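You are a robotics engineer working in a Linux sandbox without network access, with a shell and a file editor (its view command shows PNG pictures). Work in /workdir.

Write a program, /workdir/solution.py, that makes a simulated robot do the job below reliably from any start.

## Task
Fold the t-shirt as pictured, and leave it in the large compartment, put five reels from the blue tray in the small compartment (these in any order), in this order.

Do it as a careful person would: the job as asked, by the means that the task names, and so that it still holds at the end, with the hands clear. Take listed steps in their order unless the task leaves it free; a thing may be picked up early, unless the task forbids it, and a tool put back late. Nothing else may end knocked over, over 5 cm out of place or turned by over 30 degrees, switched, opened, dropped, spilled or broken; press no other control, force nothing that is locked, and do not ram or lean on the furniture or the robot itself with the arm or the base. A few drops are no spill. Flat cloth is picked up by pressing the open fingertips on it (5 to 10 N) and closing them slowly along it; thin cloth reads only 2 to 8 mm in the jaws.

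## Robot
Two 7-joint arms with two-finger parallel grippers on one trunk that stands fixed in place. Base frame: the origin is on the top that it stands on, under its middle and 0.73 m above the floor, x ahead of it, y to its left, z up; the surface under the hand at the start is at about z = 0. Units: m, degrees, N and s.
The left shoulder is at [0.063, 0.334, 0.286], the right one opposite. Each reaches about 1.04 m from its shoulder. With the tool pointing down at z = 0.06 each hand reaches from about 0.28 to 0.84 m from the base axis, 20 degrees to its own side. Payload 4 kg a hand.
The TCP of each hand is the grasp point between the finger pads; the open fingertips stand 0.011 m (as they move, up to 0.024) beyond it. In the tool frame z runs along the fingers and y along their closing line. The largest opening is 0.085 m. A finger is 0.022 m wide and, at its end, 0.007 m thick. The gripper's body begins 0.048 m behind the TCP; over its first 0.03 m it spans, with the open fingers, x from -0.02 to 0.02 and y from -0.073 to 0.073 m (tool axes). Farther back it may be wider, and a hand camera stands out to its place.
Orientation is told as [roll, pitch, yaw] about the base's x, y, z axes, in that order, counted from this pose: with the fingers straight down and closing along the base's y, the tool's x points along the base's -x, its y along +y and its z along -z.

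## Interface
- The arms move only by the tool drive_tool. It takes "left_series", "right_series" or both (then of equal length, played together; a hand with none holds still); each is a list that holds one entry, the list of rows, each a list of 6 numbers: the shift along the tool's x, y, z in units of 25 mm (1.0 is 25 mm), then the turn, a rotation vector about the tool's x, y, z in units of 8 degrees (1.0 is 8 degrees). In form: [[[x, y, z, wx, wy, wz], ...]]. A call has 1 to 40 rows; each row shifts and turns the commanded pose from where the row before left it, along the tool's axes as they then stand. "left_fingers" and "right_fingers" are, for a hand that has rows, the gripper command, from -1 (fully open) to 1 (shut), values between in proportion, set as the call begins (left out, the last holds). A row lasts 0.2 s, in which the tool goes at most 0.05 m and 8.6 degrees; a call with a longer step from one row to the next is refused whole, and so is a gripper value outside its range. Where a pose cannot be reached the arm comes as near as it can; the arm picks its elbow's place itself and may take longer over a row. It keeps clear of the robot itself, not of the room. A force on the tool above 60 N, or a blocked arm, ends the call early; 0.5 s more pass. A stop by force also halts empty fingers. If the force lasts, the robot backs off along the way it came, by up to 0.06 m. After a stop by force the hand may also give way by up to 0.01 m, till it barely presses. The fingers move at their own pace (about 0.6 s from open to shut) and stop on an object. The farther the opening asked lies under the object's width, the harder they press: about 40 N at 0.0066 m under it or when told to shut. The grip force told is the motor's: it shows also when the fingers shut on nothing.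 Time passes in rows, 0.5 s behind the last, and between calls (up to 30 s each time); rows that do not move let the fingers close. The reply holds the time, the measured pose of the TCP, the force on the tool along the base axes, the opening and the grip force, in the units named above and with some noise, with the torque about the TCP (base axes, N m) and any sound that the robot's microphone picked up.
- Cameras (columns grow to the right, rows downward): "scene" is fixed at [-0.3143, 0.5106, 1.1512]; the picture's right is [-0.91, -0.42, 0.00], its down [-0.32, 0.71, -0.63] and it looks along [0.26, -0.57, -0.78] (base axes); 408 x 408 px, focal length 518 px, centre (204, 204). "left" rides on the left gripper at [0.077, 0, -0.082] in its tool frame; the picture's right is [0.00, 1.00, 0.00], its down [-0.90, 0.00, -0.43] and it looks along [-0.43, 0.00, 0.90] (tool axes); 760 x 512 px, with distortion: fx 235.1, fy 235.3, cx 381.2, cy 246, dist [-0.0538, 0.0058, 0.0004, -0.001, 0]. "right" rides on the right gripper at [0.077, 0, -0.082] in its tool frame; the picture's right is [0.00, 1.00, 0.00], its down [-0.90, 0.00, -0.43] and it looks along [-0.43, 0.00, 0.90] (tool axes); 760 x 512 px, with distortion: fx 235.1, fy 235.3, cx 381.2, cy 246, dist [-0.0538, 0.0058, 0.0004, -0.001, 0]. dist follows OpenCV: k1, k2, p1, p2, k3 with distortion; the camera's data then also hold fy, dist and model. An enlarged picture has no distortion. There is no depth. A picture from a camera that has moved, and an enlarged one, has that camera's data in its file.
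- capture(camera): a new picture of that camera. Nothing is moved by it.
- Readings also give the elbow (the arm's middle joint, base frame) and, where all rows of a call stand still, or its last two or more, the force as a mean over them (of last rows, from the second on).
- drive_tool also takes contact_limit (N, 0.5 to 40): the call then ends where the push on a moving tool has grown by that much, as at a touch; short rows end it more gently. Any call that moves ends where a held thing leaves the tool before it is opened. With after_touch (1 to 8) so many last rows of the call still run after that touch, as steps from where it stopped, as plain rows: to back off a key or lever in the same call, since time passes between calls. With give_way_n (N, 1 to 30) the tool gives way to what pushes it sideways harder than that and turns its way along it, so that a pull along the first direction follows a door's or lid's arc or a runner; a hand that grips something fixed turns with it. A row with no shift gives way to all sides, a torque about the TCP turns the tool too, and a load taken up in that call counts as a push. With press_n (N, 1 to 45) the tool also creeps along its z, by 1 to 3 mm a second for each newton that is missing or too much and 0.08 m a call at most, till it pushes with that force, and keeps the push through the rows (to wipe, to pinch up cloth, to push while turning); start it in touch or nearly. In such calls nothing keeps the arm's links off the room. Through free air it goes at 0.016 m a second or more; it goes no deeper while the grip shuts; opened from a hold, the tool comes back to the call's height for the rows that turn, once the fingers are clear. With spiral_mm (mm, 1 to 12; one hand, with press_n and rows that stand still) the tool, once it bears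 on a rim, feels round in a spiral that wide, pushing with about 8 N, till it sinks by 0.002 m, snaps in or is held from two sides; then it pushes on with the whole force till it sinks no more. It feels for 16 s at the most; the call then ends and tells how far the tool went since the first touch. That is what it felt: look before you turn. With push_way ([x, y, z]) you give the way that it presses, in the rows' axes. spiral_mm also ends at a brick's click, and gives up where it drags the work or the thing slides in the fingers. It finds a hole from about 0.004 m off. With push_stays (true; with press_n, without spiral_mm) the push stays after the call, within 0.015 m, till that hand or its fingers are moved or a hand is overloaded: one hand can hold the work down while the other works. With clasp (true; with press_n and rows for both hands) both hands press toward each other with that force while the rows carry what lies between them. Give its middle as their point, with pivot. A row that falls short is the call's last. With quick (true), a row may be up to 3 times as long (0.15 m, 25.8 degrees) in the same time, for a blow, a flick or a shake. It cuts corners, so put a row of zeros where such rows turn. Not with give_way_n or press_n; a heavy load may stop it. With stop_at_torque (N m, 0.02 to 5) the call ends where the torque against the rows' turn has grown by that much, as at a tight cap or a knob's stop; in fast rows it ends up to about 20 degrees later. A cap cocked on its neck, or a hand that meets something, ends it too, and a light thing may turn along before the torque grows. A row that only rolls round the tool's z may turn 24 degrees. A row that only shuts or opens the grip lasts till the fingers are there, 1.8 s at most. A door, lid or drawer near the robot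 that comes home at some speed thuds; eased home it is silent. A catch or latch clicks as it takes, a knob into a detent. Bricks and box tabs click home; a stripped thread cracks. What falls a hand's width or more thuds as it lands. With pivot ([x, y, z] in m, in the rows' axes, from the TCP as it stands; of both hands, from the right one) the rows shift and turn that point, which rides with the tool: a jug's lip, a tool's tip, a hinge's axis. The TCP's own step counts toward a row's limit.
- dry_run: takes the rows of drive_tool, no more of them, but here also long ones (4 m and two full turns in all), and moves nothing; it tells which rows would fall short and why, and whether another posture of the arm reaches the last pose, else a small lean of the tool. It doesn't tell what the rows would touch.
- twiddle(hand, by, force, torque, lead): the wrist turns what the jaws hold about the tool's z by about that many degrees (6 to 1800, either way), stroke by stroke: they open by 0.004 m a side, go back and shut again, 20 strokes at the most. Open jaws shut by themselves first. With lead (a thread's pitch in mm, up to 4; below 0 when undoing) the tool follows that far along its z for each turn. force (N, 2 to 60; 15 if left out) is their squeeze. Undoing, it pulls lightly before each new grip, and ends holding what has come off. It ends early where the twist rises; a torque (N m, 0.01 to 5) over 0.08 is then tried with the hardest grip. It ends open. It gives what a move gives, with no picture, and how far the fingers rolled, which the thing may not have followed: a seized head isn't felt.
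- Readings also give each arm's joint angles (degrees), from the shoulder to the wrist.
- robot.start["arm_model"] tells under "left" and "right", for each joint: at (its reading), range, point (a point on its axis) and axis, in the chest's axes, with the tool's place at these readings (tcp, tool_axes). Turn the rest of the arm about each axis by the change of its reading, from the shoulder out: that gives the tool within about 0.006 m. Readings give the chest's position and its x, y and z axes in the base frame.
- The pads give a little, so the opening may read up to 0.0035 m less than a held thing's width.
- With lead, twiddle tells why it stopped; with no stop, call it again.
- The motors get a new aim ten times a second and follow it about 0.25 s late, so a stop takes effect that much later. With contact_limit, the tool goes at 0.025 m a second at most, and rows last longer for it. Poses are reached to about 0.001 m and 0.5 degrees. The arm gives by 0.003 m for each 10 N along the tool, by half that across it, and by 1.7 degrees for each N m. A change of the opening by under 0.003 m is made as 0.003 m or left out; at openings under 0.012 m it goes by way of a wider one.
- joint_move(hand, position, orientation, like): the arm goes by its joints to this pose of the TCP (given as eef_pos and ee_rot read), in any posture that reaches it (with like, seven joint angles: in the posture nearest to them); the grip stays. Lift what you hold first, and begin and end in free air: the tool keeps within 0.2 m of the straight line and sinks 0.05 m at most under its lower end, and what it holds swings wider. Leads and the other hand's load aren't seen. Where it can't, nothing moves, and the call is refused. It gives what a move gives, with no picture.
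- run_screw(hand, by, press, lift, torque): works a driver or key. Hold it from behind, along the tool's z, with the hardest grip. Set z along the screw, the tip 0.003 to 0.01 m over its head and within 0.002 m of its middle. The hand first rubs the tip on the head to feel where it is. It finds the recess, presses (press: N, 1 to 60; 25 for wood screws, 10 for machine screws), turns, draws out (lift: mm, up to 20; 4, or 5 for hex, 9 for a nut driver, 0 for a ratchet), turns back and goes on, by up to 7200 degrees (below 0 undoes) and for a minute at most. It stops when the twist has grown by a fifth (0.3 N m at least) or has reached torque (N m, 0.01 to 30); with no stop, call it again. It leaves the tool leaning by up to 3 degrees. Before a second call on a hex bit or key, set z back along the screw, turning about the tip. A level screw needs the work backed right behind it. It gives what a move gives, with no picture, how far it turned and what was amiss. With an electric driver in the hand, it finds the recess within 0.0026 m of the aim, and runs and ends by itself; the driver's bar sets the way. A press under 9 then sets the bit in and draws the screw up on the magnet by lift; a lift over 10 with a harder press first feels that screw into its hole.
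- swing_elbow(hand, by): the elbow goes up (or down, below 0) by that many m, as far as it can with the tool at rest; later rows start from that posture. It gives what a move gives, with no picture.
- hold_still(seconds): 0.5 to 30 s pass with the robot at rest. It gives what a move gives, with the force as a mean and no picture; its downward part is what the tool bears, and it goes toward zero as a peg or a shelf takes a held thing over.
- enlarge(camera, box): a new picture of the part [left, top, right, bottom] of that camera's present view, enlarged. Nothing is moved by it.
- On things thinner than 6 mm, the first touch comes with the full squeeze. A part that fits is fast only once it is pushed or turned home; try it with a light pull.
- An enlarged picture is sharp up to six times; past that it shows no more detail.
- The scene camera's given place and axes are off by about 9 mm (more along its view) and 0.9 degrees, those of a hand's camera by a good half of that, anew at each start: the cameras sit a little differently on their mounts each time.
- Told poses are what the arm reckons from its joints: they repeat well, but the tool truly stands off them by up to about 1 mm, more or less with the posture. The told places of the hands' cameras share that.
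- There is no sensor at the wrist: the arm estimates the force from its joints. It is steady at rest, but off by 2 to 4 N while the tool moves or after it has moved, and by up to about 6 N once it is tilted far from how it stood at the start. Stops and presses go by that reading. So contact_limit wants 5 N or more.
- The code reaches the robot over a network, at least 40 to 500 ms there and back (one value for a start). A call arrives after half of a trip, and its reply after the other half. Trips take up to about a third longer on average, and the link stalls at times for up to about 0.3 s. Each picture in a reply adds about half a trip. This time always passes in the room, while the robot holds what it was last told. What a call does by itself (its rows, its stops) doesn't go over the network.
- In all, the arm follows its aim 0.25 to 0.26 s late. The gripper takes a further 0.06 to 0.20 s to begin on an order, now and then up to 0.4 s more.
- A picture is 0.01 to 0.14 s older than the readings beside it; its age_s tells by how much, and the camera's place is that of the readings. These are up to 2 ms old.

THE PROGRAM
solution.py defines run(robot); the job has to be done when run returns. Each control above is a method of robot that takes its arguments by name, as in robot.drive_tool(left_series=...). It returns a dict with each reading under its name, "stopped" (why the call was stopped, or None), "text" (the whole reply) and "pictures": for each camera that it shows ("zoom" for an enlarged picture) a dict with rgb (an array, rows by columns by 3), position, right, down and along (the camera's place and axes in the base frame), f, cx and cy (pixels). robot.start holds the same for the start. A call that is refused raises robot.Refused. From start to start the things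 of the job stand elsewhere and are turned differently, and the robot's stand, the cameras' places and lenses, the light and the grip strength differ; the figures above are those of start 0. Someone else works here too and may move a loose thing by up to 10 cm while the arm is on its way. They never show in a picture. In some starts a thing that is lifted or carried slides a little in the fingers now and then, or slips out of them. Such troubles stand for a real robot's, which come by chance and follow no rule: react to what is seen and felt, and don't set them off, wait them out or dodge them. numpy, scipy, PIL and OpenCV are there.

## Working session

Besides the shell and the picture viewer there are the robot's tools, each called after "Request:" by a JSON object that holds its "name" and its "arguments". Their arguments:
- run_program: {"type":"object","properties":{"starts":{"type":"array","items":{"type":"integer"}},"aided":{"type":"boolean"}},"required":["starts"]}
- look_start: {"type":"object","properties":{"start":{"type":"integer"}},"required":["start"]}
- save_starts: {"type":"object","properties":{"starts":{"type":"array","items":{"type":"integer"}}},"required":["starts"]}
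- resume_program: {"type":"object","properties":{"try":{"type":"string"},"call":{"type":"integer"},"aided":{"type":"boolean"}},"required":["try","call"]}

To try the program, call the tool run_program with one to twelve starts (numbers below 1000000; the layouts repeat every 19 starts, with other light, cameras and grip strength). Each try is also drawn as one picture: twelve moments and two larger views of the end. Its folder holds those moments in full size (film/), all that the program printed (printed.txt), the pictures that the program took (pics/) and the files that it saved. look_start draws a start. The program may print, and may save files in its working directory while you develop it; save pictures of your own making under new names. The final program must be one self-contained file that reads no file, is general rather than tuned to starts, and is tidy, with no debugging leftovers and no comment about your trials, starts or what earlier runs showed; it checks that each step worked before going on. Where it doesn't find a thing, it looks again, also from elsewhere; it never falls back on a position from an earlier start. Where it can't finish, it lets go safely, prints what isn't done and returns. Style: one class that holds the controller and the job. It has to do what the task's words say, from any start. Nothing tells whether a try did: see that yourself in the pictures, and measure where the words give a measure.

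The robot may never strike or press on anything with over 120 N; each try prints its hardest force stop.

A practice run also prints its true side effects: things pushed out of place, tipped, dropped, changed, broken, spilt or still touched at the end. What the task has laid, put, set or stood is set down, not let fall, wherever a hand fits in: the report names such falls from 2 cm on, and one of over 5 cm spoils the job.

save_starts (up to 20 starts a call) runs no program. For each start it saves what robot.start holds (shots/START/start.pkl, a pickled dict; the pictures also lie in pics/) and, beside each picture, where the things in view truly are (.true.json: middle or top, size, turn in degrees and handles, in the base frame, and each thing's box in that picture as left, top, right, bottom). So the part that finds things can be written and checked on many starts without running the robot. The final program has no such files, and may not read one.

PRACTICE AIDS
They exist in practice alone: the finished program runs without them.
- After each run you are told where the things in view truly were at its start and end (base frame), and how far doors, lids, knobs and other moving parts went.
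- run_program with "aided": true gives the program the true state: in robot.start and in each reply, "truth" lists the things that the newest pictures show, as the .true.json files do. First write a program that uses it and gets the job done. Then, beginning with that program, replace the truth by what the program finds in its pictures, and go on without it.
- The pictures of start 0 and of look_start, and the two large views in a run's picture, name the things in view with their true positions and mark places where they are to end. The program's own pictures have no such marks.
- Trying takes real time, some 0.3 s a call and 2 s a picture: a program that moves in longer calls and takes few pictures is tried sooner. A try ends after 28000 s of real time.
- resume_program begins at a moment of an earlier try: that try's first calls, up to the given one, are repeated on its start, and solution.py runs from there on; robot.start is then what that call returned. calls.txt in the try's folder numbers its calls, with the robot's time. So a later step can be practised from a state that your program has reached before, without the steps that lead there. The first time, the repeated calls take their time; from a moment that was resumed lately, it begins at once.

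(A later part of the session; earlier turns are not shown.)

```bash
cd /workdir && cat src/70_spread.py src/75_fold.py
```

```text
    # ------------------------------------------------------------ taking hold of cloth

    def touch_down(self, goals):
        """Lower the fingertips to these poses, or only till they bear on thick cloth."""
        for _ in goals:
            if not self.drive({hand: [goal] for hand, goal in goals.items()}, 0.05, contact_limit=20):
                return
            for hand in goals:
                push = self.state[hand + "_wrist_force"][2]
                if push > 15:
                    goals[hand] = raised(self.pose(hand), 0.0002 * (push - 10))
        self.drive({hand: [goal] for hand, goal in goals.items()}, 0.02)

    def pinch(self, grips, gap=0.032, height=0.1):
        """Press the open fingertips on the cloth and close them; the grips have the tips on the bench."""
        self.travel({hand: raised(grip, 0.03) for hand, grip in grips.items()}, dict.fromkeys(grips, gap), height)
        for clearance in (0.0005, -0.001, -0.002):
            self.touch_down({hand: raised(grip, clearance + np.abs(grip[1][2, :2]) @ (0.008, 0.4 * gap))
                             for hand, grip in grips.items()})
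            self.jaws(dict.fromkeys(grips, 0))
            grips = {hand: grip for hand, grip in grips.items() if not self.holds(hand)}
            if not grips:
                return
            self.move({hand: [raised(grip, 0.03)] for hand, grip in grips.items()}, 0.1)
            self.jaws(dict.fromkeys(grips, gap))
        self.check_hold(grips)

    def check_hold(self, hands):
        for hand in hands:
            if not self.holds(hand):
                raise Failed(f"the {hand} hand has no hold of the cloth")

    def carry(self, steps, speed=0.2, spin=40.0, **options):
        """Take cloth through these steps."""
        self.move(together(steps), speed, spin, **options)
        self.check_hold(steps[0])

    def release(self, hands, stroke=(0.0, 0.0), gaps=(0.04, 0.04)):
        """Let cloth go, stroking its edge down along the way; the jaws open to the first gap, then to the second."""
        self.jaws(dict.fromkeys(hands, gaps[0]))
        self.move({hand: [self.pose(hand)[0] + at(stroke, 0.004), self.pose(hand)[0] + at(1.1 * np.array(stroke), 0.07)]
                   for hand in hands}, 0.12, gaps=dict.fromkeys(hands, gaps[1]))

    def facing(self, x, z, half, lean=0.0):
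        """Both hands over the middle of the bench, so far to either side, with their cameras inward."""
        return {hand: self.fingers_at(hand, (x, MIDDLE + s * half), z, (0, -s), (lean, 0.0)) for hand, s in SIDE.items()}

    def straight_up(self, z):
        return {hand: self.fingers_at(hand, self.tips(hand)[:2], z, self.pose(hand)[1][:2, 0]) for hand in HANDS}

    def span(self):
        return np.linalg.norm(self.tips("left") - self.tips("right"))

    # ------------------------------------------------------------ spreading the shirt

    def draw_out(self, hand):
        """Let the shirt hang from one hand, and lay it out along the wall as a rope."""
        s = SIDE[hand]
        start = -0.22 if hand == "left" else 0.04

        def step(x, along, z):
            return {hand: self.fingers_at(hand, (x, start + s * along), z, (0, -s))}
        x, y, z = self.tips(hand)
        lifted = self.way_round(hand, self.pose(hand), step(x, max(s * (y - start), 0.0), max(z, 0.3))[hand])
        self.carry([{hand: lifted}, step(0.47, 0.0, 0.54)], 0.28, 50, rest=2)
        self.carry([step(0.5, 0.35, 0.16), step(0.5, 0.55, 0.02)], 0.28, 50)

    def first_hold(self, shirt, way=None, hand="left"):
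        """Take the shirt at its end that lies this way, or else at its largest flap. Returns the hand."""
        depth = ndimage.distance_transform_edt(shirt.mask) * shirt.view.res
        inner = depth > 0.013
        points = shirt.view.xy[inner]
        worth = flaps(depth, shirt.view.res)[inner] if way is None else points @ way
        worth -= np.abs((np.abs(own(self.place["kit tray"], points)) - TRAY[:2]).max(1)) < 0.035
        for post, room in [(reel, 0.07) for reel in self.reels] + [((0, 0), 0.13), (self.base("right"), 0.13)]:
            worth -= np.linalg.norm(points - post, axis=1) < room
        worth -= points[:, 0] > 0.565
        x, y = points[np.argmax(worth)]
        hand = "right" if y < -0.34 else "left" if y > 0.08 else hand
        if hand == "right":
            self.rest()
        self.pinch({hand: self.fingers_at(hand, (min(x, 0.565), y), 0.0, (0, -SIDE[hand]), level=True)}, 0.04, 0.18)
        return hand

    def tip_grip(self, hand, shirt, tip):
        x, y = bite(shirt, tip)
        return self.fingers_at(hand, (min(x, 0.568), y), 0.0, (0, -SIDE[hand]), level=True)

    def shake_out(self, hand):
        """Hang the shirt from one lowest point after another, till the hands hold two far corners."""
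        for turns in range(5):
            other = HANDS[1 - HANDS.index(hand)]
            self.draw_out(hand)
            rope = shirt_in(self.overview(other))
            if rope is None:
                raise Failed("the shirt is out of sight")
            distances = np.linalg.norm(rope.border - self.tips(hand)[:2], axis=1)
            if distances.max() < 0.435 - 0.02 * max(turns - 1, 0):
                self.release([hand])
                self.rest(hand)
            self.pinch({other: self.tip_grip(other, rope, rope.border[np.argmax(distances)])}, 0.036)
            if self.holds(hand):
                return self.lay_between()
            hand = other
        raise Failed("the shirt does not unfold")

    def lay_between(self):
        """Lift the shirt between both hands, and lay what hangs from them toward the robot."""
        half = min(self.span() + 0.01, 0.46) / 2
        way = [self.facing(x, z, half) for x, z in ((0.38, 0.41), (0.235, 0.385), (0.48, 0.08), (0.56, 0.016))]
        self.carry([self.straight_up(0.2)] + way, 0.23)
        self.release(HANDS)

    def lay_by_sleeves(self, shirt, pose, side):
        """Take both sleeves, one of which lies free on this side of the shirt, and lay it with its hem free."""
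        free, other = placed(pose, (SLEEVE_TIP[0], side * SLEEVE_TIP[1])), placed(pose, (0.355, -side * 0.19))
        free = tip_near(shirt, free, unit(free - placed(pose, (0.27, 0.0))), 0.05)
        tips = sorted([free, tip_near(shirt, other, unit(other - free), 0.12)], key=lambda tip: -tip[1])
        self.rest()
        self.pinch({hand: self.tip_grip(hand, shirt, tip) for hand, tip in zip(HANDS, tips)}, 0.036)
        self.lay_between()

    def lay_by_hem(self, shirt, pose):
        """Hang the shirt from its hem's corners, and lay it with the collar toward the wall."""
        grips = {}
        for hand, s in SIDE.items():
            along, inward = heading(pose[2]), heading(pose[2] - s * 90)
            corner = tip_near(shirt, placed(pose, (0.0, s * HEM_HALF)), -along - inward, 0.035)
            grips[hand] = self.fingers_at(hand, corner + 0.01 * along + 0.015 * inward, 0.0, inward, level=True)
        self.rest()
        self.pinch(grips)
        half = min(self.span(), 0.292) / 2
        self.carry([self.straight_up(0.13)] + [self.facing(x, z, half, lean) for x, z, lean in (
            (0.41, 0.465, 0.0), (0.595, 0.44, 0.45), (0.595, 0.4, 0.45), (0.525, 0.33, 0.3), (0.37, 0.18, 0.0))], 0.22)
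        self.carry([self.facing(x, z, half) for x, z in ((0.26, 0.08), (0.188, 0.018))])
        self.release(HANDS)

    @staticmethod
    def lies_flat(shirt, pose):
        """Whether the shirt lies spread out, with room to fold it. Its cuffs may be tucked under."""
        pose, share = settle(shirt, WHOLE, pose)
        pattern = np.array(WHOLE, np.float32)
        beyond = max(-cv2.pointPolygonTest(pattern, point, True) for point in own(pose, shirt.border).tolist())
        sleeves = min(extent(shirt, pose, [(0.31, 0.0)], (0, s))[0] for s in (1, -1))
        return (share > 0.65 and beyond < 0.02 and sleeves > 0.17
                and 0.14 < pose[0] < 0.185 and abs(pose[1] - MIDDLE) < 0.03 and abs(pose[2]) < 7)

    def spread(self, fresh):
        """Work the shirt till it lies flat and face down; one that is not fresh is shaken out first. Returns its pose.

        A shake-out leaves a sleeve free, a lay by the sleeves frees the hem, a lay by the hem spreads it.
        The shirt keeps its face as long as the left hand takes its left side.
        """
        left_to_try = {"sleeves", "hem", "fold"} if fresh else set()
        while self.state["time"] < PATIENCE:
            shirt = self.see_shirt()
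            pose, share = match(shirt, HEM)
            hem_free = share > 0.68 and shirt.area > 0.075 and abs(pose[2]) < 75
            face_up = hem_free and print_share(shirt, pose, 0.2, 0.35) > 0.4
            if hem_free and not face_up and "fold" in left_to_try and self.lies_flat(shirt, pose):
                return settle(shirt, WHOLE, pose)[0]
            fits = {side: match(shirt, corners) for side, corners in SHOULDERS.items()}
            side = max(fits, key=lambda s: fits[s][1])
            corners = placed(pose, HEM[1:3])
            try:
                if "sleeves" in left_to_try and fits[side][1] > 0.75 and abs(fits[side][0][2]) > 90:
                    left_to_try.remove("sleeves")
                    self.lay_by_sleeves(shirt, fits[side][0], side)
                elif ("hem" in left_to_try and hem_free and not face_up
                      and np.all((corners > (0.22, -0.42)) & (corners < (0.595, 0.12)))):
                    left_to_try.remove("hem")
                    self.lay_by_hem(shirt, pose)
                else:
                    left_to_try = {"sleeves", "hem", "fold"}
                    if face_up:
                        self.shake_out(self.first_hold(shirt, heading(pose[2] + 150), "right"))
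                    else:
                        self.shake_out(self.first_hold(shirt, None if fresh and shirt.area < 0.05 else heading(150)))
            except Failed as trouble:
                self.recover(trouble)
        raise Failed("the shirt would not lie flat")

    def put_down_cloth(self):
        """After a miss or a slip: lay down what the hands still hold."""
        holding = [hand for hand in HANDS if self.holds(hand)]
        empty = [hand for hand in HANDS if hand not in holding]
        if empty:
            self.jaws({hand: max(self.gap(hand), 0.04) for hand in empty})
        for hand in empty:
            self.lift_off(hand)
        if max((self.tips(hand)[2] for hand in holding), default=0.0) > 0.06:
            if empty:
                self.rest(*empty)
                self.draw_out(holding[0])
            else:
                self.drive({hand: [raised(self.pose(hand), 0.04 - self.tips(hand)[2])] for hand in HANDS})
        if holding:
            self.release(holding)

    def recover(self, trouble):
        """Go on after a step with the cloth that did not work out."""
        print(f"Trying again: {trouble}")
        for _ in range(3):
            try:
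                return self.put_down_cloth()
            except Failed:
                continue
        self.let_go()

    # ------------------------------------------------------------ folding

    def arc(self, hand, end, z, rise):
        """Poses that swing the fingertips over to a place, as a flap swings about its fold."""
        start, rot = self.tips(hand)[:2], self.pose(hand)[1]
        radius = np.linalg.norm(end - start) / 2
        return [with_tips_at(start + (end - start) * (1 - np.cos(np.pi * t)) / 2,
                             0.004 + rise * radius * np.sin(np.pi * t) + (z - 0.004) * t, rot)
                for t in np.linspace(0, 1, 9)[1:]]

    def fold_side(self, pose, side, other_edge):
        """Fold one side in, then its sleeve. other_edge tells how far out the other side ends.

        The side is taken at the hem and at the armhole; this draws a tucked cuff out from under.
        The sleeve then lies on the flap with its tip over the bench, and is turned in by that tip.
        """
        near, far = HANDS[::-1] if side > 0 else HANDS
        ahead, inward = heading(pose[2]), -side * heading(pose[2] + 90)
        extra = float(np.clip(PACKET[1] / 2 - other_edge, -0.01, 0.01)) if side > 0 else 0.0

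        def spot(x, out):
            return placed(pose, (x, side * out))
        self.rest()
        fx, fy, fend = self.far_grip
        self.pinch({near: self.fingers_at(near, spot(0.018, 0.152), 0.0, ahead, (-0.28 if side < 0 else -0.15, 0), True),
                    far: self.fingers_at(far, spot(fx, fy), 0.0, ahead, level=True)}, 0.028)
        arcs = {near: self.arc(near, spot(0.018, 0.038 + 2 * extra), 0.014, 0.85),
                far: self.arc(far, spot(fx, fend + 2 * extra), 0.016, 0.85)}
        self.move(arcs, 0.12)
        self.check_hold(HANDS)
        self.release([far], 0.008 * inward, (0.02, 0.024))
        self.move({far: [self.fingers_at(far, spot(0.29, 0.06), 0.19, ahead)]}, gaps={far: 0.06})
        shirt = shirt_in(self.picture(far), 0.006)
        if shirt is None:
            raise Failed("the sleeve is out of sight")
        tip = tip_near(shirt, spot(0.315, 0.14), -inward, 0.05)
        edge = np.mean(extent(shirt, pose, [(x, 0.0) for x in (0.215, 0.225, 0.235)], (0, -side)))
        crease = (HEM_HALF + PACKET[1] / 2 if side < 0 else PACKET[1]) - edge
        overhang = side * own(pose, tip)[1] - crease
        if overhang < 0.01:
            return self.release([near], 0.018 * inward, (0.02, 0.024))
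        point = tip + min(0.008, overhang - 0.017) * inward - 0.006 * ahead
        self.pinch({far: self.fingers_at(far, point, 0.0, ahead, level=True)}, 0.028)
        self.move({far: self.arc(far, spot(own(pose, point)[0], crease - 0.136), 0.018 + 0.005 * (side > 0), 0.7)}, 0.12)
        self.check_hold(HANDS)
        self.release(HANDS, 0.018 * inward, (0.02, 0.024))

    far_grip = (0.325, 0.152, 0.052)

    def fold_sides(self, pose):
        """Fold both sides and sleeves in. Returns the measures of the strip."""
        self.fold_side(pose, -1, HEM_HALF)
        shirt = self.see_shirt()
        pose, share = settle(shirt, [(0.0, -0.07)] + LEFT_HALF[:2], pose)
        folded = extent(shirt, pose, [(x, 0.0) for x in np.linspace(0.03, 0.39, 7)], (0, -1))
        if share < 0.8 or np.abs(folded - PACKET[1] / 2).max() > 0.02:
            raise Failed("the first side did not fold straight")
        self.fold_side(pose, 1, np.mean(folded[:4]))
        strip = oblong(self.see_shirt(0.008), pose, LENGTH - 0.01)
        if np.abs(strip.widths - PACKET[1]).max() > 0.02 or abs(strip.far.max() - LENGTH) > 0.02:
            raise Failed("the sides did not fold straight")
        return strip

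    @staticmethod
    def abreast(pose, x, z, leans, tilt=0.0):
        """Both hands side by side over the folded shirt, closing along it, their cameras outside.

        leans tell how far each wrist leans to the left, tilt how far the fingers point ahead.
        """
        ahead, left = at(heading(pose[2]), 0), at(heading(pose[2] + 90), 0)
        poses = {}
        for (hand, s), lean in zip(SIDE.items(), leans):
            rot = turn(left, -tilt) @ tool(turn(ahead, -lean) @ -UP, ahead)
            poses[hand] = with_tips_at(placed(pose, (x, s * 0.067)), z, flip_if(rot, s * rot[:, 0] @ left < 0))
        return poses

    def fold_hem(self, strip):
        """Fold the hem up to the collar. Returns the measures of the packet."""
        pose, leans = strip.pose, (23, 24)
        grips = self.abreast(pose, 0.007, 0.0, leans)
        self.rest()
        self.set_upright("right", *raised(grips["right"], 0.11), 35)
        self.pinch(grips, 0.034)
        self.carry([self.abreast(pose, x, z, leans) for x, z in
                    ((0.015, 0.04), (0.055, 0.15), (0.115, 0.19), (0.17, 0.19))])
        shirt = shirt_in(self.picture("right"), 0.006)
        if shirt is None:
            raise Failed("the collar is out of sight")
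        neck = 0.3 + extent(shirt, pose, [(0.3, -y) for y in np.linspace(0.04, 0.064, 7)], (1, 0)).max()
        if not LENGTH - 0.09 < neck < LENGTH + 0.01:
            raise Failed("the strip has moved away")
        end = np.r_[placed(pose, (neck - 0.034, 0.0)), pose[2]]
        self.carry([self.abreast(end, x, z, (18, 16), tilt) for x, z, tilt in
                    ((-0.11, 0.163, 5), (-0.05, 0.11, 12), (0.0, 0.022, 18))], 0.18)
        self.release(HANDS, 0.028 * heading(pose[2]), (0.022, 0.045))
        return self.measure_packet(np.r_[placed(end, (0.03 - PACKET[0], 0.0)), pose[2]])

    def measure_packet(self, guess, z=0.014):
        shirt = self.see_shirt(z)
        packet = oblong(shirt, np.r_[shirt.middle - heading(guess[2]) * PACKET[0] / 2, guess[2]], PACKET[0])
        packet.shirt = shirt
        return packet

    @staticmethod
    def flaws(packet, slack=0.0):
        """What keeps a folded shirt from being the leaflet's neat rectangle."""
        points = own(packet.pose, packet.shirt.border)
        size = np.array([np.median(packet.far), np.median(packet.widths)])
        outside = np.abs(points - (size[0] / 2, 0.0)) - size / 2
        found = []
        if np.abs(size - PACKET).max() > 0.017 + slack or np.abs(np.ptp(points, axis=0) - PACKET).max() > 0.017 + slack:
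            found.append("it is not true to size")
        if outside[:, 1].max() > 0.01 + slack or outside[:, 0].max() > 0.015 + slack:
            found.append("something sticks out")
        return found

    def turn_into_tray(self, packet):
        """Lift the packet by its fold, and lay it the other way up in the large compartment."""
        right_edge = own((0, 0, 0), packet.shirt.border)[:, 1].min()
        self.rest()
        self.slide_tray(np.array([0.305, right_edge - 0.012 - TRAY[1], 0.0]))
        pose, leans = self.measure_packet(packet.pose).pose, (11, -11)
        self.rest()
        self.travel(self.abreast(pose, 0.015, 0.05, leans, 15), dict.fromkeys(HANDS, 0.045), 0.12)
        self.move(together([self.abreast(pose, 0.017, 0.007, leans, 15)]), 0.05)
        self.drive(together([self.abreast(pose, 0.024, 0.005, leans, 15)]), 0.02, gaps=dict.fromkeys(HANDS, 0))
        self.check_hold(HANDS)
        self.carry([self.abreast(pose, x, z, leans, tilt) for x, z, tilt in
                    ((0.04, 0.08, 10), (0.08, 0.17, 0), (0.1, 0.245, 0))])
        tray = self.place["kit tray"]
        large = np.r_[placed(tray, (LARGE, 0.0)), tray[2]]
        self.carry([self.abreast(large, -0.12, 0.245, leans)], 0.15, rest=3)
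        self.carry([self.abreast(large, x, z, leans, tilt) for x, z, tilt in
                    ((-0.12, 0.195, 0), (-0.062, 0.163, 0), (0.015, 0.094, -4), (0.068, 0.02, -7))], 0.15)
        self.release(HANDS, 0.026 * heading(tray[2]), (0.025, 0.04))

    def pack_shirt(self):
        """Spread, fold and stow the shirt, beginning anew while the result is not neat.

        Returns what is still amiss with it.
        """
        for attempt in count():
            pose = self.spread(attempt == 0)
            last = self.state["time"] > PATIENCE - 380
            try:
                packet = self.fold_hem(self.fold_sides(pose))
                if self.flaws(packet, 0.02 if last else 0.004):
                    raise Failed("the packet is not neat: " + ", ".join(self.flaws(packet)))
                self.turn_into_tray(packet)
                self.rest()
                self.slide_tray(np.array([0.37, MIDDLE - 0.005, 0.0]))
                flaws = self.inspect()
                if not flaws or last:
                    return flaws
                raise Failed("the shirt in the tray is not neat: " + ", ".join(flaws))
            except Failed as trouble:
                self.recover(trouble)
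                self.clear_middle()

    def inspect(self):
        """Look at the shirt in the large compartment. Returns what is amiss."""
        tray = self.place["kit tray"]
        packet = self.measure_packet(tray, 0.018)
        flaws = self.flaws(packet)
        if print_share(packet.shirt, packet.pose, 0.05, 0.2) < 0.6:
            flaws.append("its print is not on top")
        if np.any(np.abs(own(tray, packet.shirt.border) - (LARGE, 0.0)) > (0.137, 0.116)):
            flaws.append("it lies over the compartment's wall")
        return flaws

    def clear_middle(self):
        """Make room to spread the shirt again: take it out of the kit tray, and put that back."""
        if self.place["kit tray"][1] < -0.5:
            return
        shirt = self.see_shirt()
        if np.any(np.all(np.abs(own(self.place["kit tray"], shirt.border)) < np.add(TRAY[:2], 0.02), axis=1)):
            for _ in range(4):
                try:
                    hand = self.first_hold(shirt, heading(150))
                    self.draw_out(hand)
                    self.release([hand])
                    break
                except Failed as trouble:
                    self.recover(trouble)
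                    shirt = self.see_shirt()
        self.rest()
        self.slide_tray(self.home["kit tray"])
```

```bash
cd /workdir && cat src/50_motion.py src/55_posture.py src/60_look.py
```

```text
class Packer:
    """The controller and the job."""

    def __init__(self, robot):
        self.robot = robot
        self.state = robot.start
        self.models = robot.start["arm_model"]
        self.chest = np.array(robot.start["chest position"])
        self.shut = dict.fromkeys(HANDS, False)
        self.mounts, self.wood = {}, {}
        self.place, self.home = {}, {}      # where the leaflet and the kit tray are, and belong
        self.reels = []

    # ------------------------------------------------------------ arm model

    def pose(self, hand):
        return np.array(self.state[hand + "_eef_pos"]), rpy(*self.state[hand + "_ee_rot"])

    def gap(self, hand):
        return self.state[hand + "_finger_gap"]

    def tips(self, hand):
        position, rot = self.pose(hand)
        return position + TIPS * rot[:, 2]

    def holds(self, hand):
        return self.shut[hand] and self.gap(hand) > 0.001

    def base(self, hand):
        return np.array(self.models[hand]["point"][0][:2]) + self.chest[:2]

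    def forward(self, hand, joints):
        """TCP, tool axes, and the points and axes of the joints."""
        model = self.models[hand]
        rot, shift = np.eye(3), self.chest.copy()
        points, axes = [], []
        for point, axis, zero, angle in zip(model["point"], model["axis"], model["at"], joints):
            points.append(rot @ point + shift)
            axes.append(rot @ axis)
            rot = rot @ turn(axis, angle - zero)
            shift = points[-1] - rot @ point
        return (rot @ model["tcp"] + shift, rot @ np.transpose(model["tool_axes"]),
                np.array(points), np.array(axes))

    def awkwardness(self, hand, poses):
        """By how many degrees the arm would overstep its easy ranges, following these poses with the least motion."""
        joints = np.array(self.state[hand + "_joint angles"], float)
        low, high = np.transpose(self.models[hand]["range"]) + np.outer([1, -1], [15, 10, 80, 6, 15, 2, 15])
        worst = 0.0
        for position, rot in poses:
            for _ in range(2):
                tcp, axes, points, hinges = self.forward(hand, joints)
                error = np.r_[position - tcp, 0.3 * rotvec(rot @ axes.T)]
                jac = np.vstack([np.cross(hinges, tcp - points).T, 0.3 * hinges.T])
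                step = jac.T @ np.linalg.solve(jac @ jac.T + 2e-4 * np.eye(6), error)
                joints = joints + np.clip(np.degrees(step), -25, 25)
            worst = max(worst, np.max(low - joints), np.max(joints - high))
        return worst + np.sum(np.maximum(low - joints, 0) + np.maximum(joints - high, 0))

    # ------------------------------------------------------------ motion

    @staticmethod
    def between(start, end, turns=0):
        """A function 0..1 -> pose from start to end, with the length and the angle of that way."""
        (p0, r0), (p1, r1) = start, end
        axis = np.cross(r0[:, 2], r1[:, 2])
        lean = np.degrees(np.arctan2(np.linalg.norm(axis), r0[:, 2] @ r1[:, 2]))
        axis = unit(axis)
        rest = (turn(axis, lean) @ r0).T @ r1
        spin = np.degrees(np.arctan2(rest[1, 0], rest[0, 0])) + 360 * turns

        def pose(t):
            return p0 + t * (p1 - p0), turn(axis, t * lean) @ r0 @ turn(UP, t * spin)
        return pose, np.linalg.norm(p1 - p0), np.hypot(lean, spin)

    def way_round(self, hand, start, end):
        """The waypoint for the pose end, with the hand rolling the way that suits its wrist."""
        ways = {turns: self.between(start, end, turns) for turns in (0, 1, -1)}
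        costs = {}
        for turns in sorted(ways, key=lambda k: ways[k][2])[:2]:
            pose, length, angle = ways[turns]
            steps = np.linspace(0, 1, int(max(length / 0.05, angle / 12)) + 2)
            costs[turns] = self.awkwardness(hand, map(pose, steps)) + 0.03 * angle
            if costs[turns] < 5.4:
                break
        return (*end, min(costs, key=costs.get))

    def call(self, name, **arguments):
        try:
            self.state = {**self.state, **getattr(self.robot, name)(**arguments)}
        except self.robot.Refused as refusal:
            raise Failed(f"{name} was refused: {refusal}")
        return self.state

    def drive(self, paths, speed=0.2, spin=40.0, gaps=None, rest=0, **options):
        """Take the hands through their waypoints together. Returns why it stopped early, or None.

        A waypoint is a position, or (position, tool axes), or (position, tool axes, whole turns on the way).
        """
        legs = {}
        for hand, waypoints in paths.items():
            last, legs[hand] = self.pose(hand), []
            for waypoint in waypoints:
                if not isinstance(waypoint, tuple):
                    waypoint = (waypoint, last[1])
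                end = (np.asarray(waypoint[0], float), waypoint[1])
                legs[hand].append(self.between(last, end, *waypoint[2:]))
                last = end
        times = {hand: np.array([max(length / speed, angle / spin, 1e-3) for _, length, angle in leg])
                 for hand, leg in legs.items()}
        if len({len(t) for t in times.values()}) == 1:
            times = dict.fromkeys(times, np.max(list(times.values()), axis=0))
        count = int(np.ceil(max(t.sum() for t in times.values()) / 0.2))
        rows = {}
        for hand, leg in legs.items():
            ends = np.r_[0, np.cumsum(times[hand])]
            marks = np.interp(np.linspace(0, ends[-1], count + 1), ends, np.arange(len(ends)))
            poses = [leg[i][0](m - i) for m in marks for i in [min(int(m), len(leg) - 1)]]
            if min(wall_room(*pose) for pose in poses) < min(wall_room(*poses[0]), 0.0) - 0.004:
                raise Failed(f"the {hand} hand would touch the wall")
            rows[hand] = [np.r_[r0.T @ (p1 - p0) / 0.025, np.degrees(rotvec(r0.T @ r1)) / 8].tolist()
                          for (p0, r0), (p1, r1) in zip(poses, poses[1:])] + [[0.0] * 6] * rest
        if speed > 0.24 or spin > 42:
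            options["quick"] = True
        for hand, gap in (gaps or {}).items():
            options[hand + "_fingers"] = self.finger_command(hand, gap)
        for first in range(0, count + rest, 40):
            series = {hand + "_series": [r[first:first + 40]] for hand, r in rows.items()}
            if self.call("drive_tool", **series, **options)["stopped"]:
                return self.state["stopped"]
        return None

    def move(self, paths, *pace, **options):
        """The same, for a way on which nothing should stop the hands."""
        stopped = self.drive(paths, *pace, **options)
        if stopped:
            raise Failed(stopped)
        for hand, waypoints in paths.items():
            goal = waypoints[-1][0] if isinstance(waypoints[-1], tuple) else waypoints[-1]
            if np.linalg.norm(self.pose(hand)[0] - goal) > 0.02:
                raise Failed("an arm fell short of its goal")

    def feel_to(self, hand, goal):
        """Go gently to a pose, unless the hand is stopped twice by a touch. Returns how far off it ends."""
        for _ in range(2):
            if not self.drive({hand: [goal]}, contact_limit=10):
                break
        return np.linalg.norm(self.pose(hand)[0] - goal[0])

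    def finger_command(self, hand, gap):
        self.shut[hand] = gap == 0
        return float(np.clip(1 - 2 * gap / OPEN, -1, 1))

    def jaws(self, gaps, rows=1, **options):
        """Set the openings with the arms at rest."""
        for hand, gap in gaps.items():
            options[hand + "_series"] = [[[0.0] * 6] * rows]
            options[hand + "_fingers"] = self.finger_command(hand, gap)
        self.call("drive_tool", **options)

    def strain(self, hand, tcp, along):
        """How far (m) the wrist lies outside its easy room, for fingers pointing these ways."""
        wrist = tcp - WRIST * along
        flat = wrist[..., :2] - self.base(hand)
        radius = np.linalg.norm(flat, axis=-1)
        rise = wrist[..., 2] - self.chest[2]
        span = np.hypot(radius, rise)
        bend = np.arccos(np.clip((span ** 2 + FOREARM ** 2 - UPPER_ARM ** 2) / (2 * span * FOREARM), -1, 1))
        slope = np.arctan2(rise, radius) - bend
        outward = np.sum(along[..., :2] * flat, axis=-1) / radius
        kink = np.degrees(np.arccos(np.clip(outward * np.cos(slope) + along[..., 2] * np.sin(slope), -1, 1)))
        excess = [0.22 - radius, 0.258 - span, span - 0.705, (kink - 108) / 200,
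                  wrist[..., 0] - (WALL - 0.06), 0.14 - np.hypot(wrist[..., 0], wrist[..., 1])]
        return sum(np.maximum(e, 0) for e in excess)

    def easy(self, hand, tcp, closing, camera=None, lean=(0.0, 0.0), level=False):
        """A pose with the fingers as near to pointing down as the arm allows with ease.

        closing is the level closing line, camera the side on which the camera should ride,
        lean the wanted level part of the fingers' way. With level, both tips stay equally high.
        """
        tcp, closing = np.asarray(tcp, float), unit(closing[:2])
        steps = np.arange(-0.9, 0.901, 0.03)
        across, lengthwise = np.meshgrid(steps, [0.0] if level else steps)
        flat = (across[..., None] * left_of(closing) + lengthwise[..., None] * closing).reshape(-1, 2)
        flat = flat[np.linalg.norm(flat, axis=1) < 0.95]
        along = np.c_[flat, -np.sqrt(1 - np.sum(flat ** 2, axis=1))]
        cost = np.sum((flat - lean) ** 2, axis=1) + 30 * self.strain(hand, tcp, along)
        rot = tool(along[np.argmin(cost)], at(closing, 0))
        if camera is None:
            camera = tcp[:2] - self.base(hand)
        rot = flip_if(rot, rot[:2, 0] @ np.asarray(camera)[:2] < 0)
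        return tcp, rot

    def fingers_at(self, hand, xy, z, camera, lean=(0.0, 0.0), level=False):
        """An easy pose with the closed fingertips at this place and the camera on this side."""
        camera = np.asarray(camera, float)
        return with_tips_at(xy, z, self.easy(hand, at(xy, z + TIPS), left_of(camera), camera, lean, level)[1])

    def travel(self, goals, gaps=None, height=0.2):
        """Take empty hands to these poses, crossing the bench no lower than height."""
        paths = {}
        for hand, (position, rot) in goals.items():
            lifted = raised(self.pose(hand), max(height - self.pose(hand)[0][2], 0.0))
            over = at(position, max(position[2], height)), rot
            paths[hand] = [lifted, self.way_round(hand, lifted, over), position]
        self.move(paths, 0.36, 75.0, gaps=gaps)

    def rest_pose(self, hand):
        return np.array([0.45, 0.28 if hand == "left" else -0.55, 0.3]), rpy(yaw=180)

    def set_upright(self, hand, position, rot, inward=0.0):
        """Go by the joints to a pose in free air, arriving with the elbow over the arm, or so many degrees inward."""
        swing = bearing(position[:2] - WRIST * rot[:2, 2] - self.base(hand))
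        roll = (swing - bearing(rot[:, 0]) + 180) % 360 - 180
        like = [inward - SIDE[hand] * swing, 20.0, inward, 85.0, 0.0, 75.0, SIDE[hand] * roll]
        angles = Rotation.from_matrix(rot @ DOWN).as_euler("xyz", degrees=True)
        self.call("joint_move", hand=hand, position=position.tolist(), orientation=angles.tolist(),
                  like=[float(np.clip(a, -174, 174)) for a in like])

    def lift_off(self, hand):
        """Lift an empty hand off the bench, easing its wrist on the way."""
        position, rot = self.pose(hand)
        if position[2] < 0.12:
            roll = SIDE[hand] * self.state[hand + "_joint angles"][6]
            rot = turn(UP, roll - np.clip(roll, -130, 130)) @ rot
            self.drive({hand: [self.easy(hand, [min(position[0], 0.54), position[1], 0.16], rot[:, 1], rot[:, 0])]})

    def rest(self, *hands):
        """Take empty hands to their own sides, high over the bench."""
        self.take_stand({hand: self.rest_pose(hand) for hand in hands or HANDS}, 0.15)

    def take_stand(self, goals, height):
        """Take empty hands to poses in free air, and bring up an elbow that has swung aside."""
        away = {hand: goal for hand, goal in goals.items() if np.linalg.norm(self.pose(hand)[0] - goal[0]) > 0.01}
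        if away:
            try:
                self.travel(away, height=height)
            except Failed:
                for hand in away:
                    self.lift_off(hand)
        for hand, goal in goals.items():
            joints = self.state[hand + "_joint angles"]
            if np.linalg.norm(self.pose(hand)[0] - goal[0]) > 0.02 or max(abs(joints[2]), abs(joints[4])) > 35:
                self.set_upright(hand, *goal)
    # ------------------------------------------------------------ looking

    def raw_picture(self, hand, box=None):
        reply = self.call("enlarge", camera=hand, box=box) if box else self.call("capture", camera=hand)
        return self.prepared(reply["pictures"]["zoom" if box else hand])

    @staticmethod
    def prepared(picture):
        cam = dict(picture, **{key: np.array(picture[key], float) for key in ("position", "right", "down", "along")})
        cam["free"] = free_of_gripper(cam)
        return cam

    def corrected(self, hand, cam):
        return dict(remounted(cam, self.mounts[hand]), wood=self.wood[hand],
                    tint=chroma(cam["rgb"], 0.7) - self.wood[hand])

    def picture(self, hand, box=None):
        return self.corrected(hand, self.raw_picture(hand, box))

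    def survey(self):
        """Look around with both hands: learn how the cameras sit, and find the rigid things."""
        self.take_stand({hand: (np.array([0.33, -0.175 + s * 0.345, 0.33]), DOWN) for hand, s in SIDE.items()}, 0.35)
        pictures = [(hand, self.raw_picture(hand)) for hand in HANDS]
        for x, out, z, side, lean in ((0.30, 0.02, 0.27, 125, (0.35, -0.25)), (0.36, -0.02, 0.36, 70, (-0.2, -0.3)),
                                      (0.28, 0.04, 0.25, 15, (0.1, 0.1)), (0.33, 0.0, 0.33, -40, (0.2, -0.35)),
                                      (0.30, 0.0, 0.33, 0, (0.3, 0.0))):
            paths = {}
            for hand, s in SIDE.items():
                camera = heading(-s * side)
                goal = self.easy(hand, [x, -0.2 + s * (0.3 + out), z], left_of(camera), camera, (lean[0], s * lean[1]))
                paths[hand] = [self.way_round(hand, self.pose(hand), goal)]
            self.drive(paths, 0.3, 70, dict.fromkeys(HANDS, OPEN))
            pictures += [(hand, self.raw_picture(hand)) for hand in HANDS]
        self.mounts = mount_offsets(pictures)
        for hand in HANDS:
            self.wood[hand] = np.median([wood_colour(cam) for h, cam in pictures if h == hand], axis=0)
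        cams = [self.corrected(hand, cam) for hand, cam in pictures]
        self.reels = reels_in(cams[2], (0.0, 0.5, -0.05, 0.38))
        for thing, y in ((LEAFLET, -0.25), (KIT_TRAY, -0.55)):
            if not self.spot(thing, cams[-2:]):
                self.look_for(thing, y)

    def spot(self, thing, cams):
        """Search these pictures for a rigid thing, and note its place."""
        pose, score = search(thing, cams)
        pose = refine(thing, cams, pose) if score > 0.6 else None
        if pose is not None:
            self.place[thing.name] = pose
        return pose is not None

    def look_for(self, thing, y):
        """Find a rigid thing that was last about at this y, looking from one place after another."""
        self.rest()
        for shift, z in ((0.0, 0.33), (0.15, 0.38), (-0.15, 0.38), (0.3, 0.35), (-0.3, 0.35)):
            there = float(np.clip(y + shift, -0.75, 0.15))
            hand = "left" if there > -0.2 else "right"
            self.travel({hand: self.easy(hand, [0.3, there, z], (0, 1), (1, 0), (0.3, 0))}, {hand: OPEN}, 0.33)
            found = self.spot(thing, [self.picture(hand)])
            self.rest(hand)
            if found:
                return
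        raise Failed(f"the {thing.name} was not found")

    def confirm(self, thing, hand):
        """Whether the hand's camera, where it is, sees the thing about at its noted place."""
        pose = refine(thing, [self.picture(hand)], self.place[thing.name])
        if pose is not None:
            self.place[thing.name] = pose
        return pose is not None

    def overview(self, hand="left", y=MIDDLE):
        """A picture of the middle of the bench from straight above."""
        self.travel({hand: (np.array([0.375, y, 0.39]), rpy(0, 5, 0))}, {hand: OPEN})
        return self.picture(hand, [140, 0, 620, 300])

    def see_shirt(self, z=0.003):
        """Clear the view and look at the shirt, whose edges are about at height z."""
        self.rest()
        for hand, y in (("left", MIDDLE), ("left", 0.05), ("right", -0.55)):
            shirt = shirt_in(self.overview(hand, y), z)
            if shirt:
                return shirt
            self.rest(hand)
        raise Failed("the shirt was not found")
```

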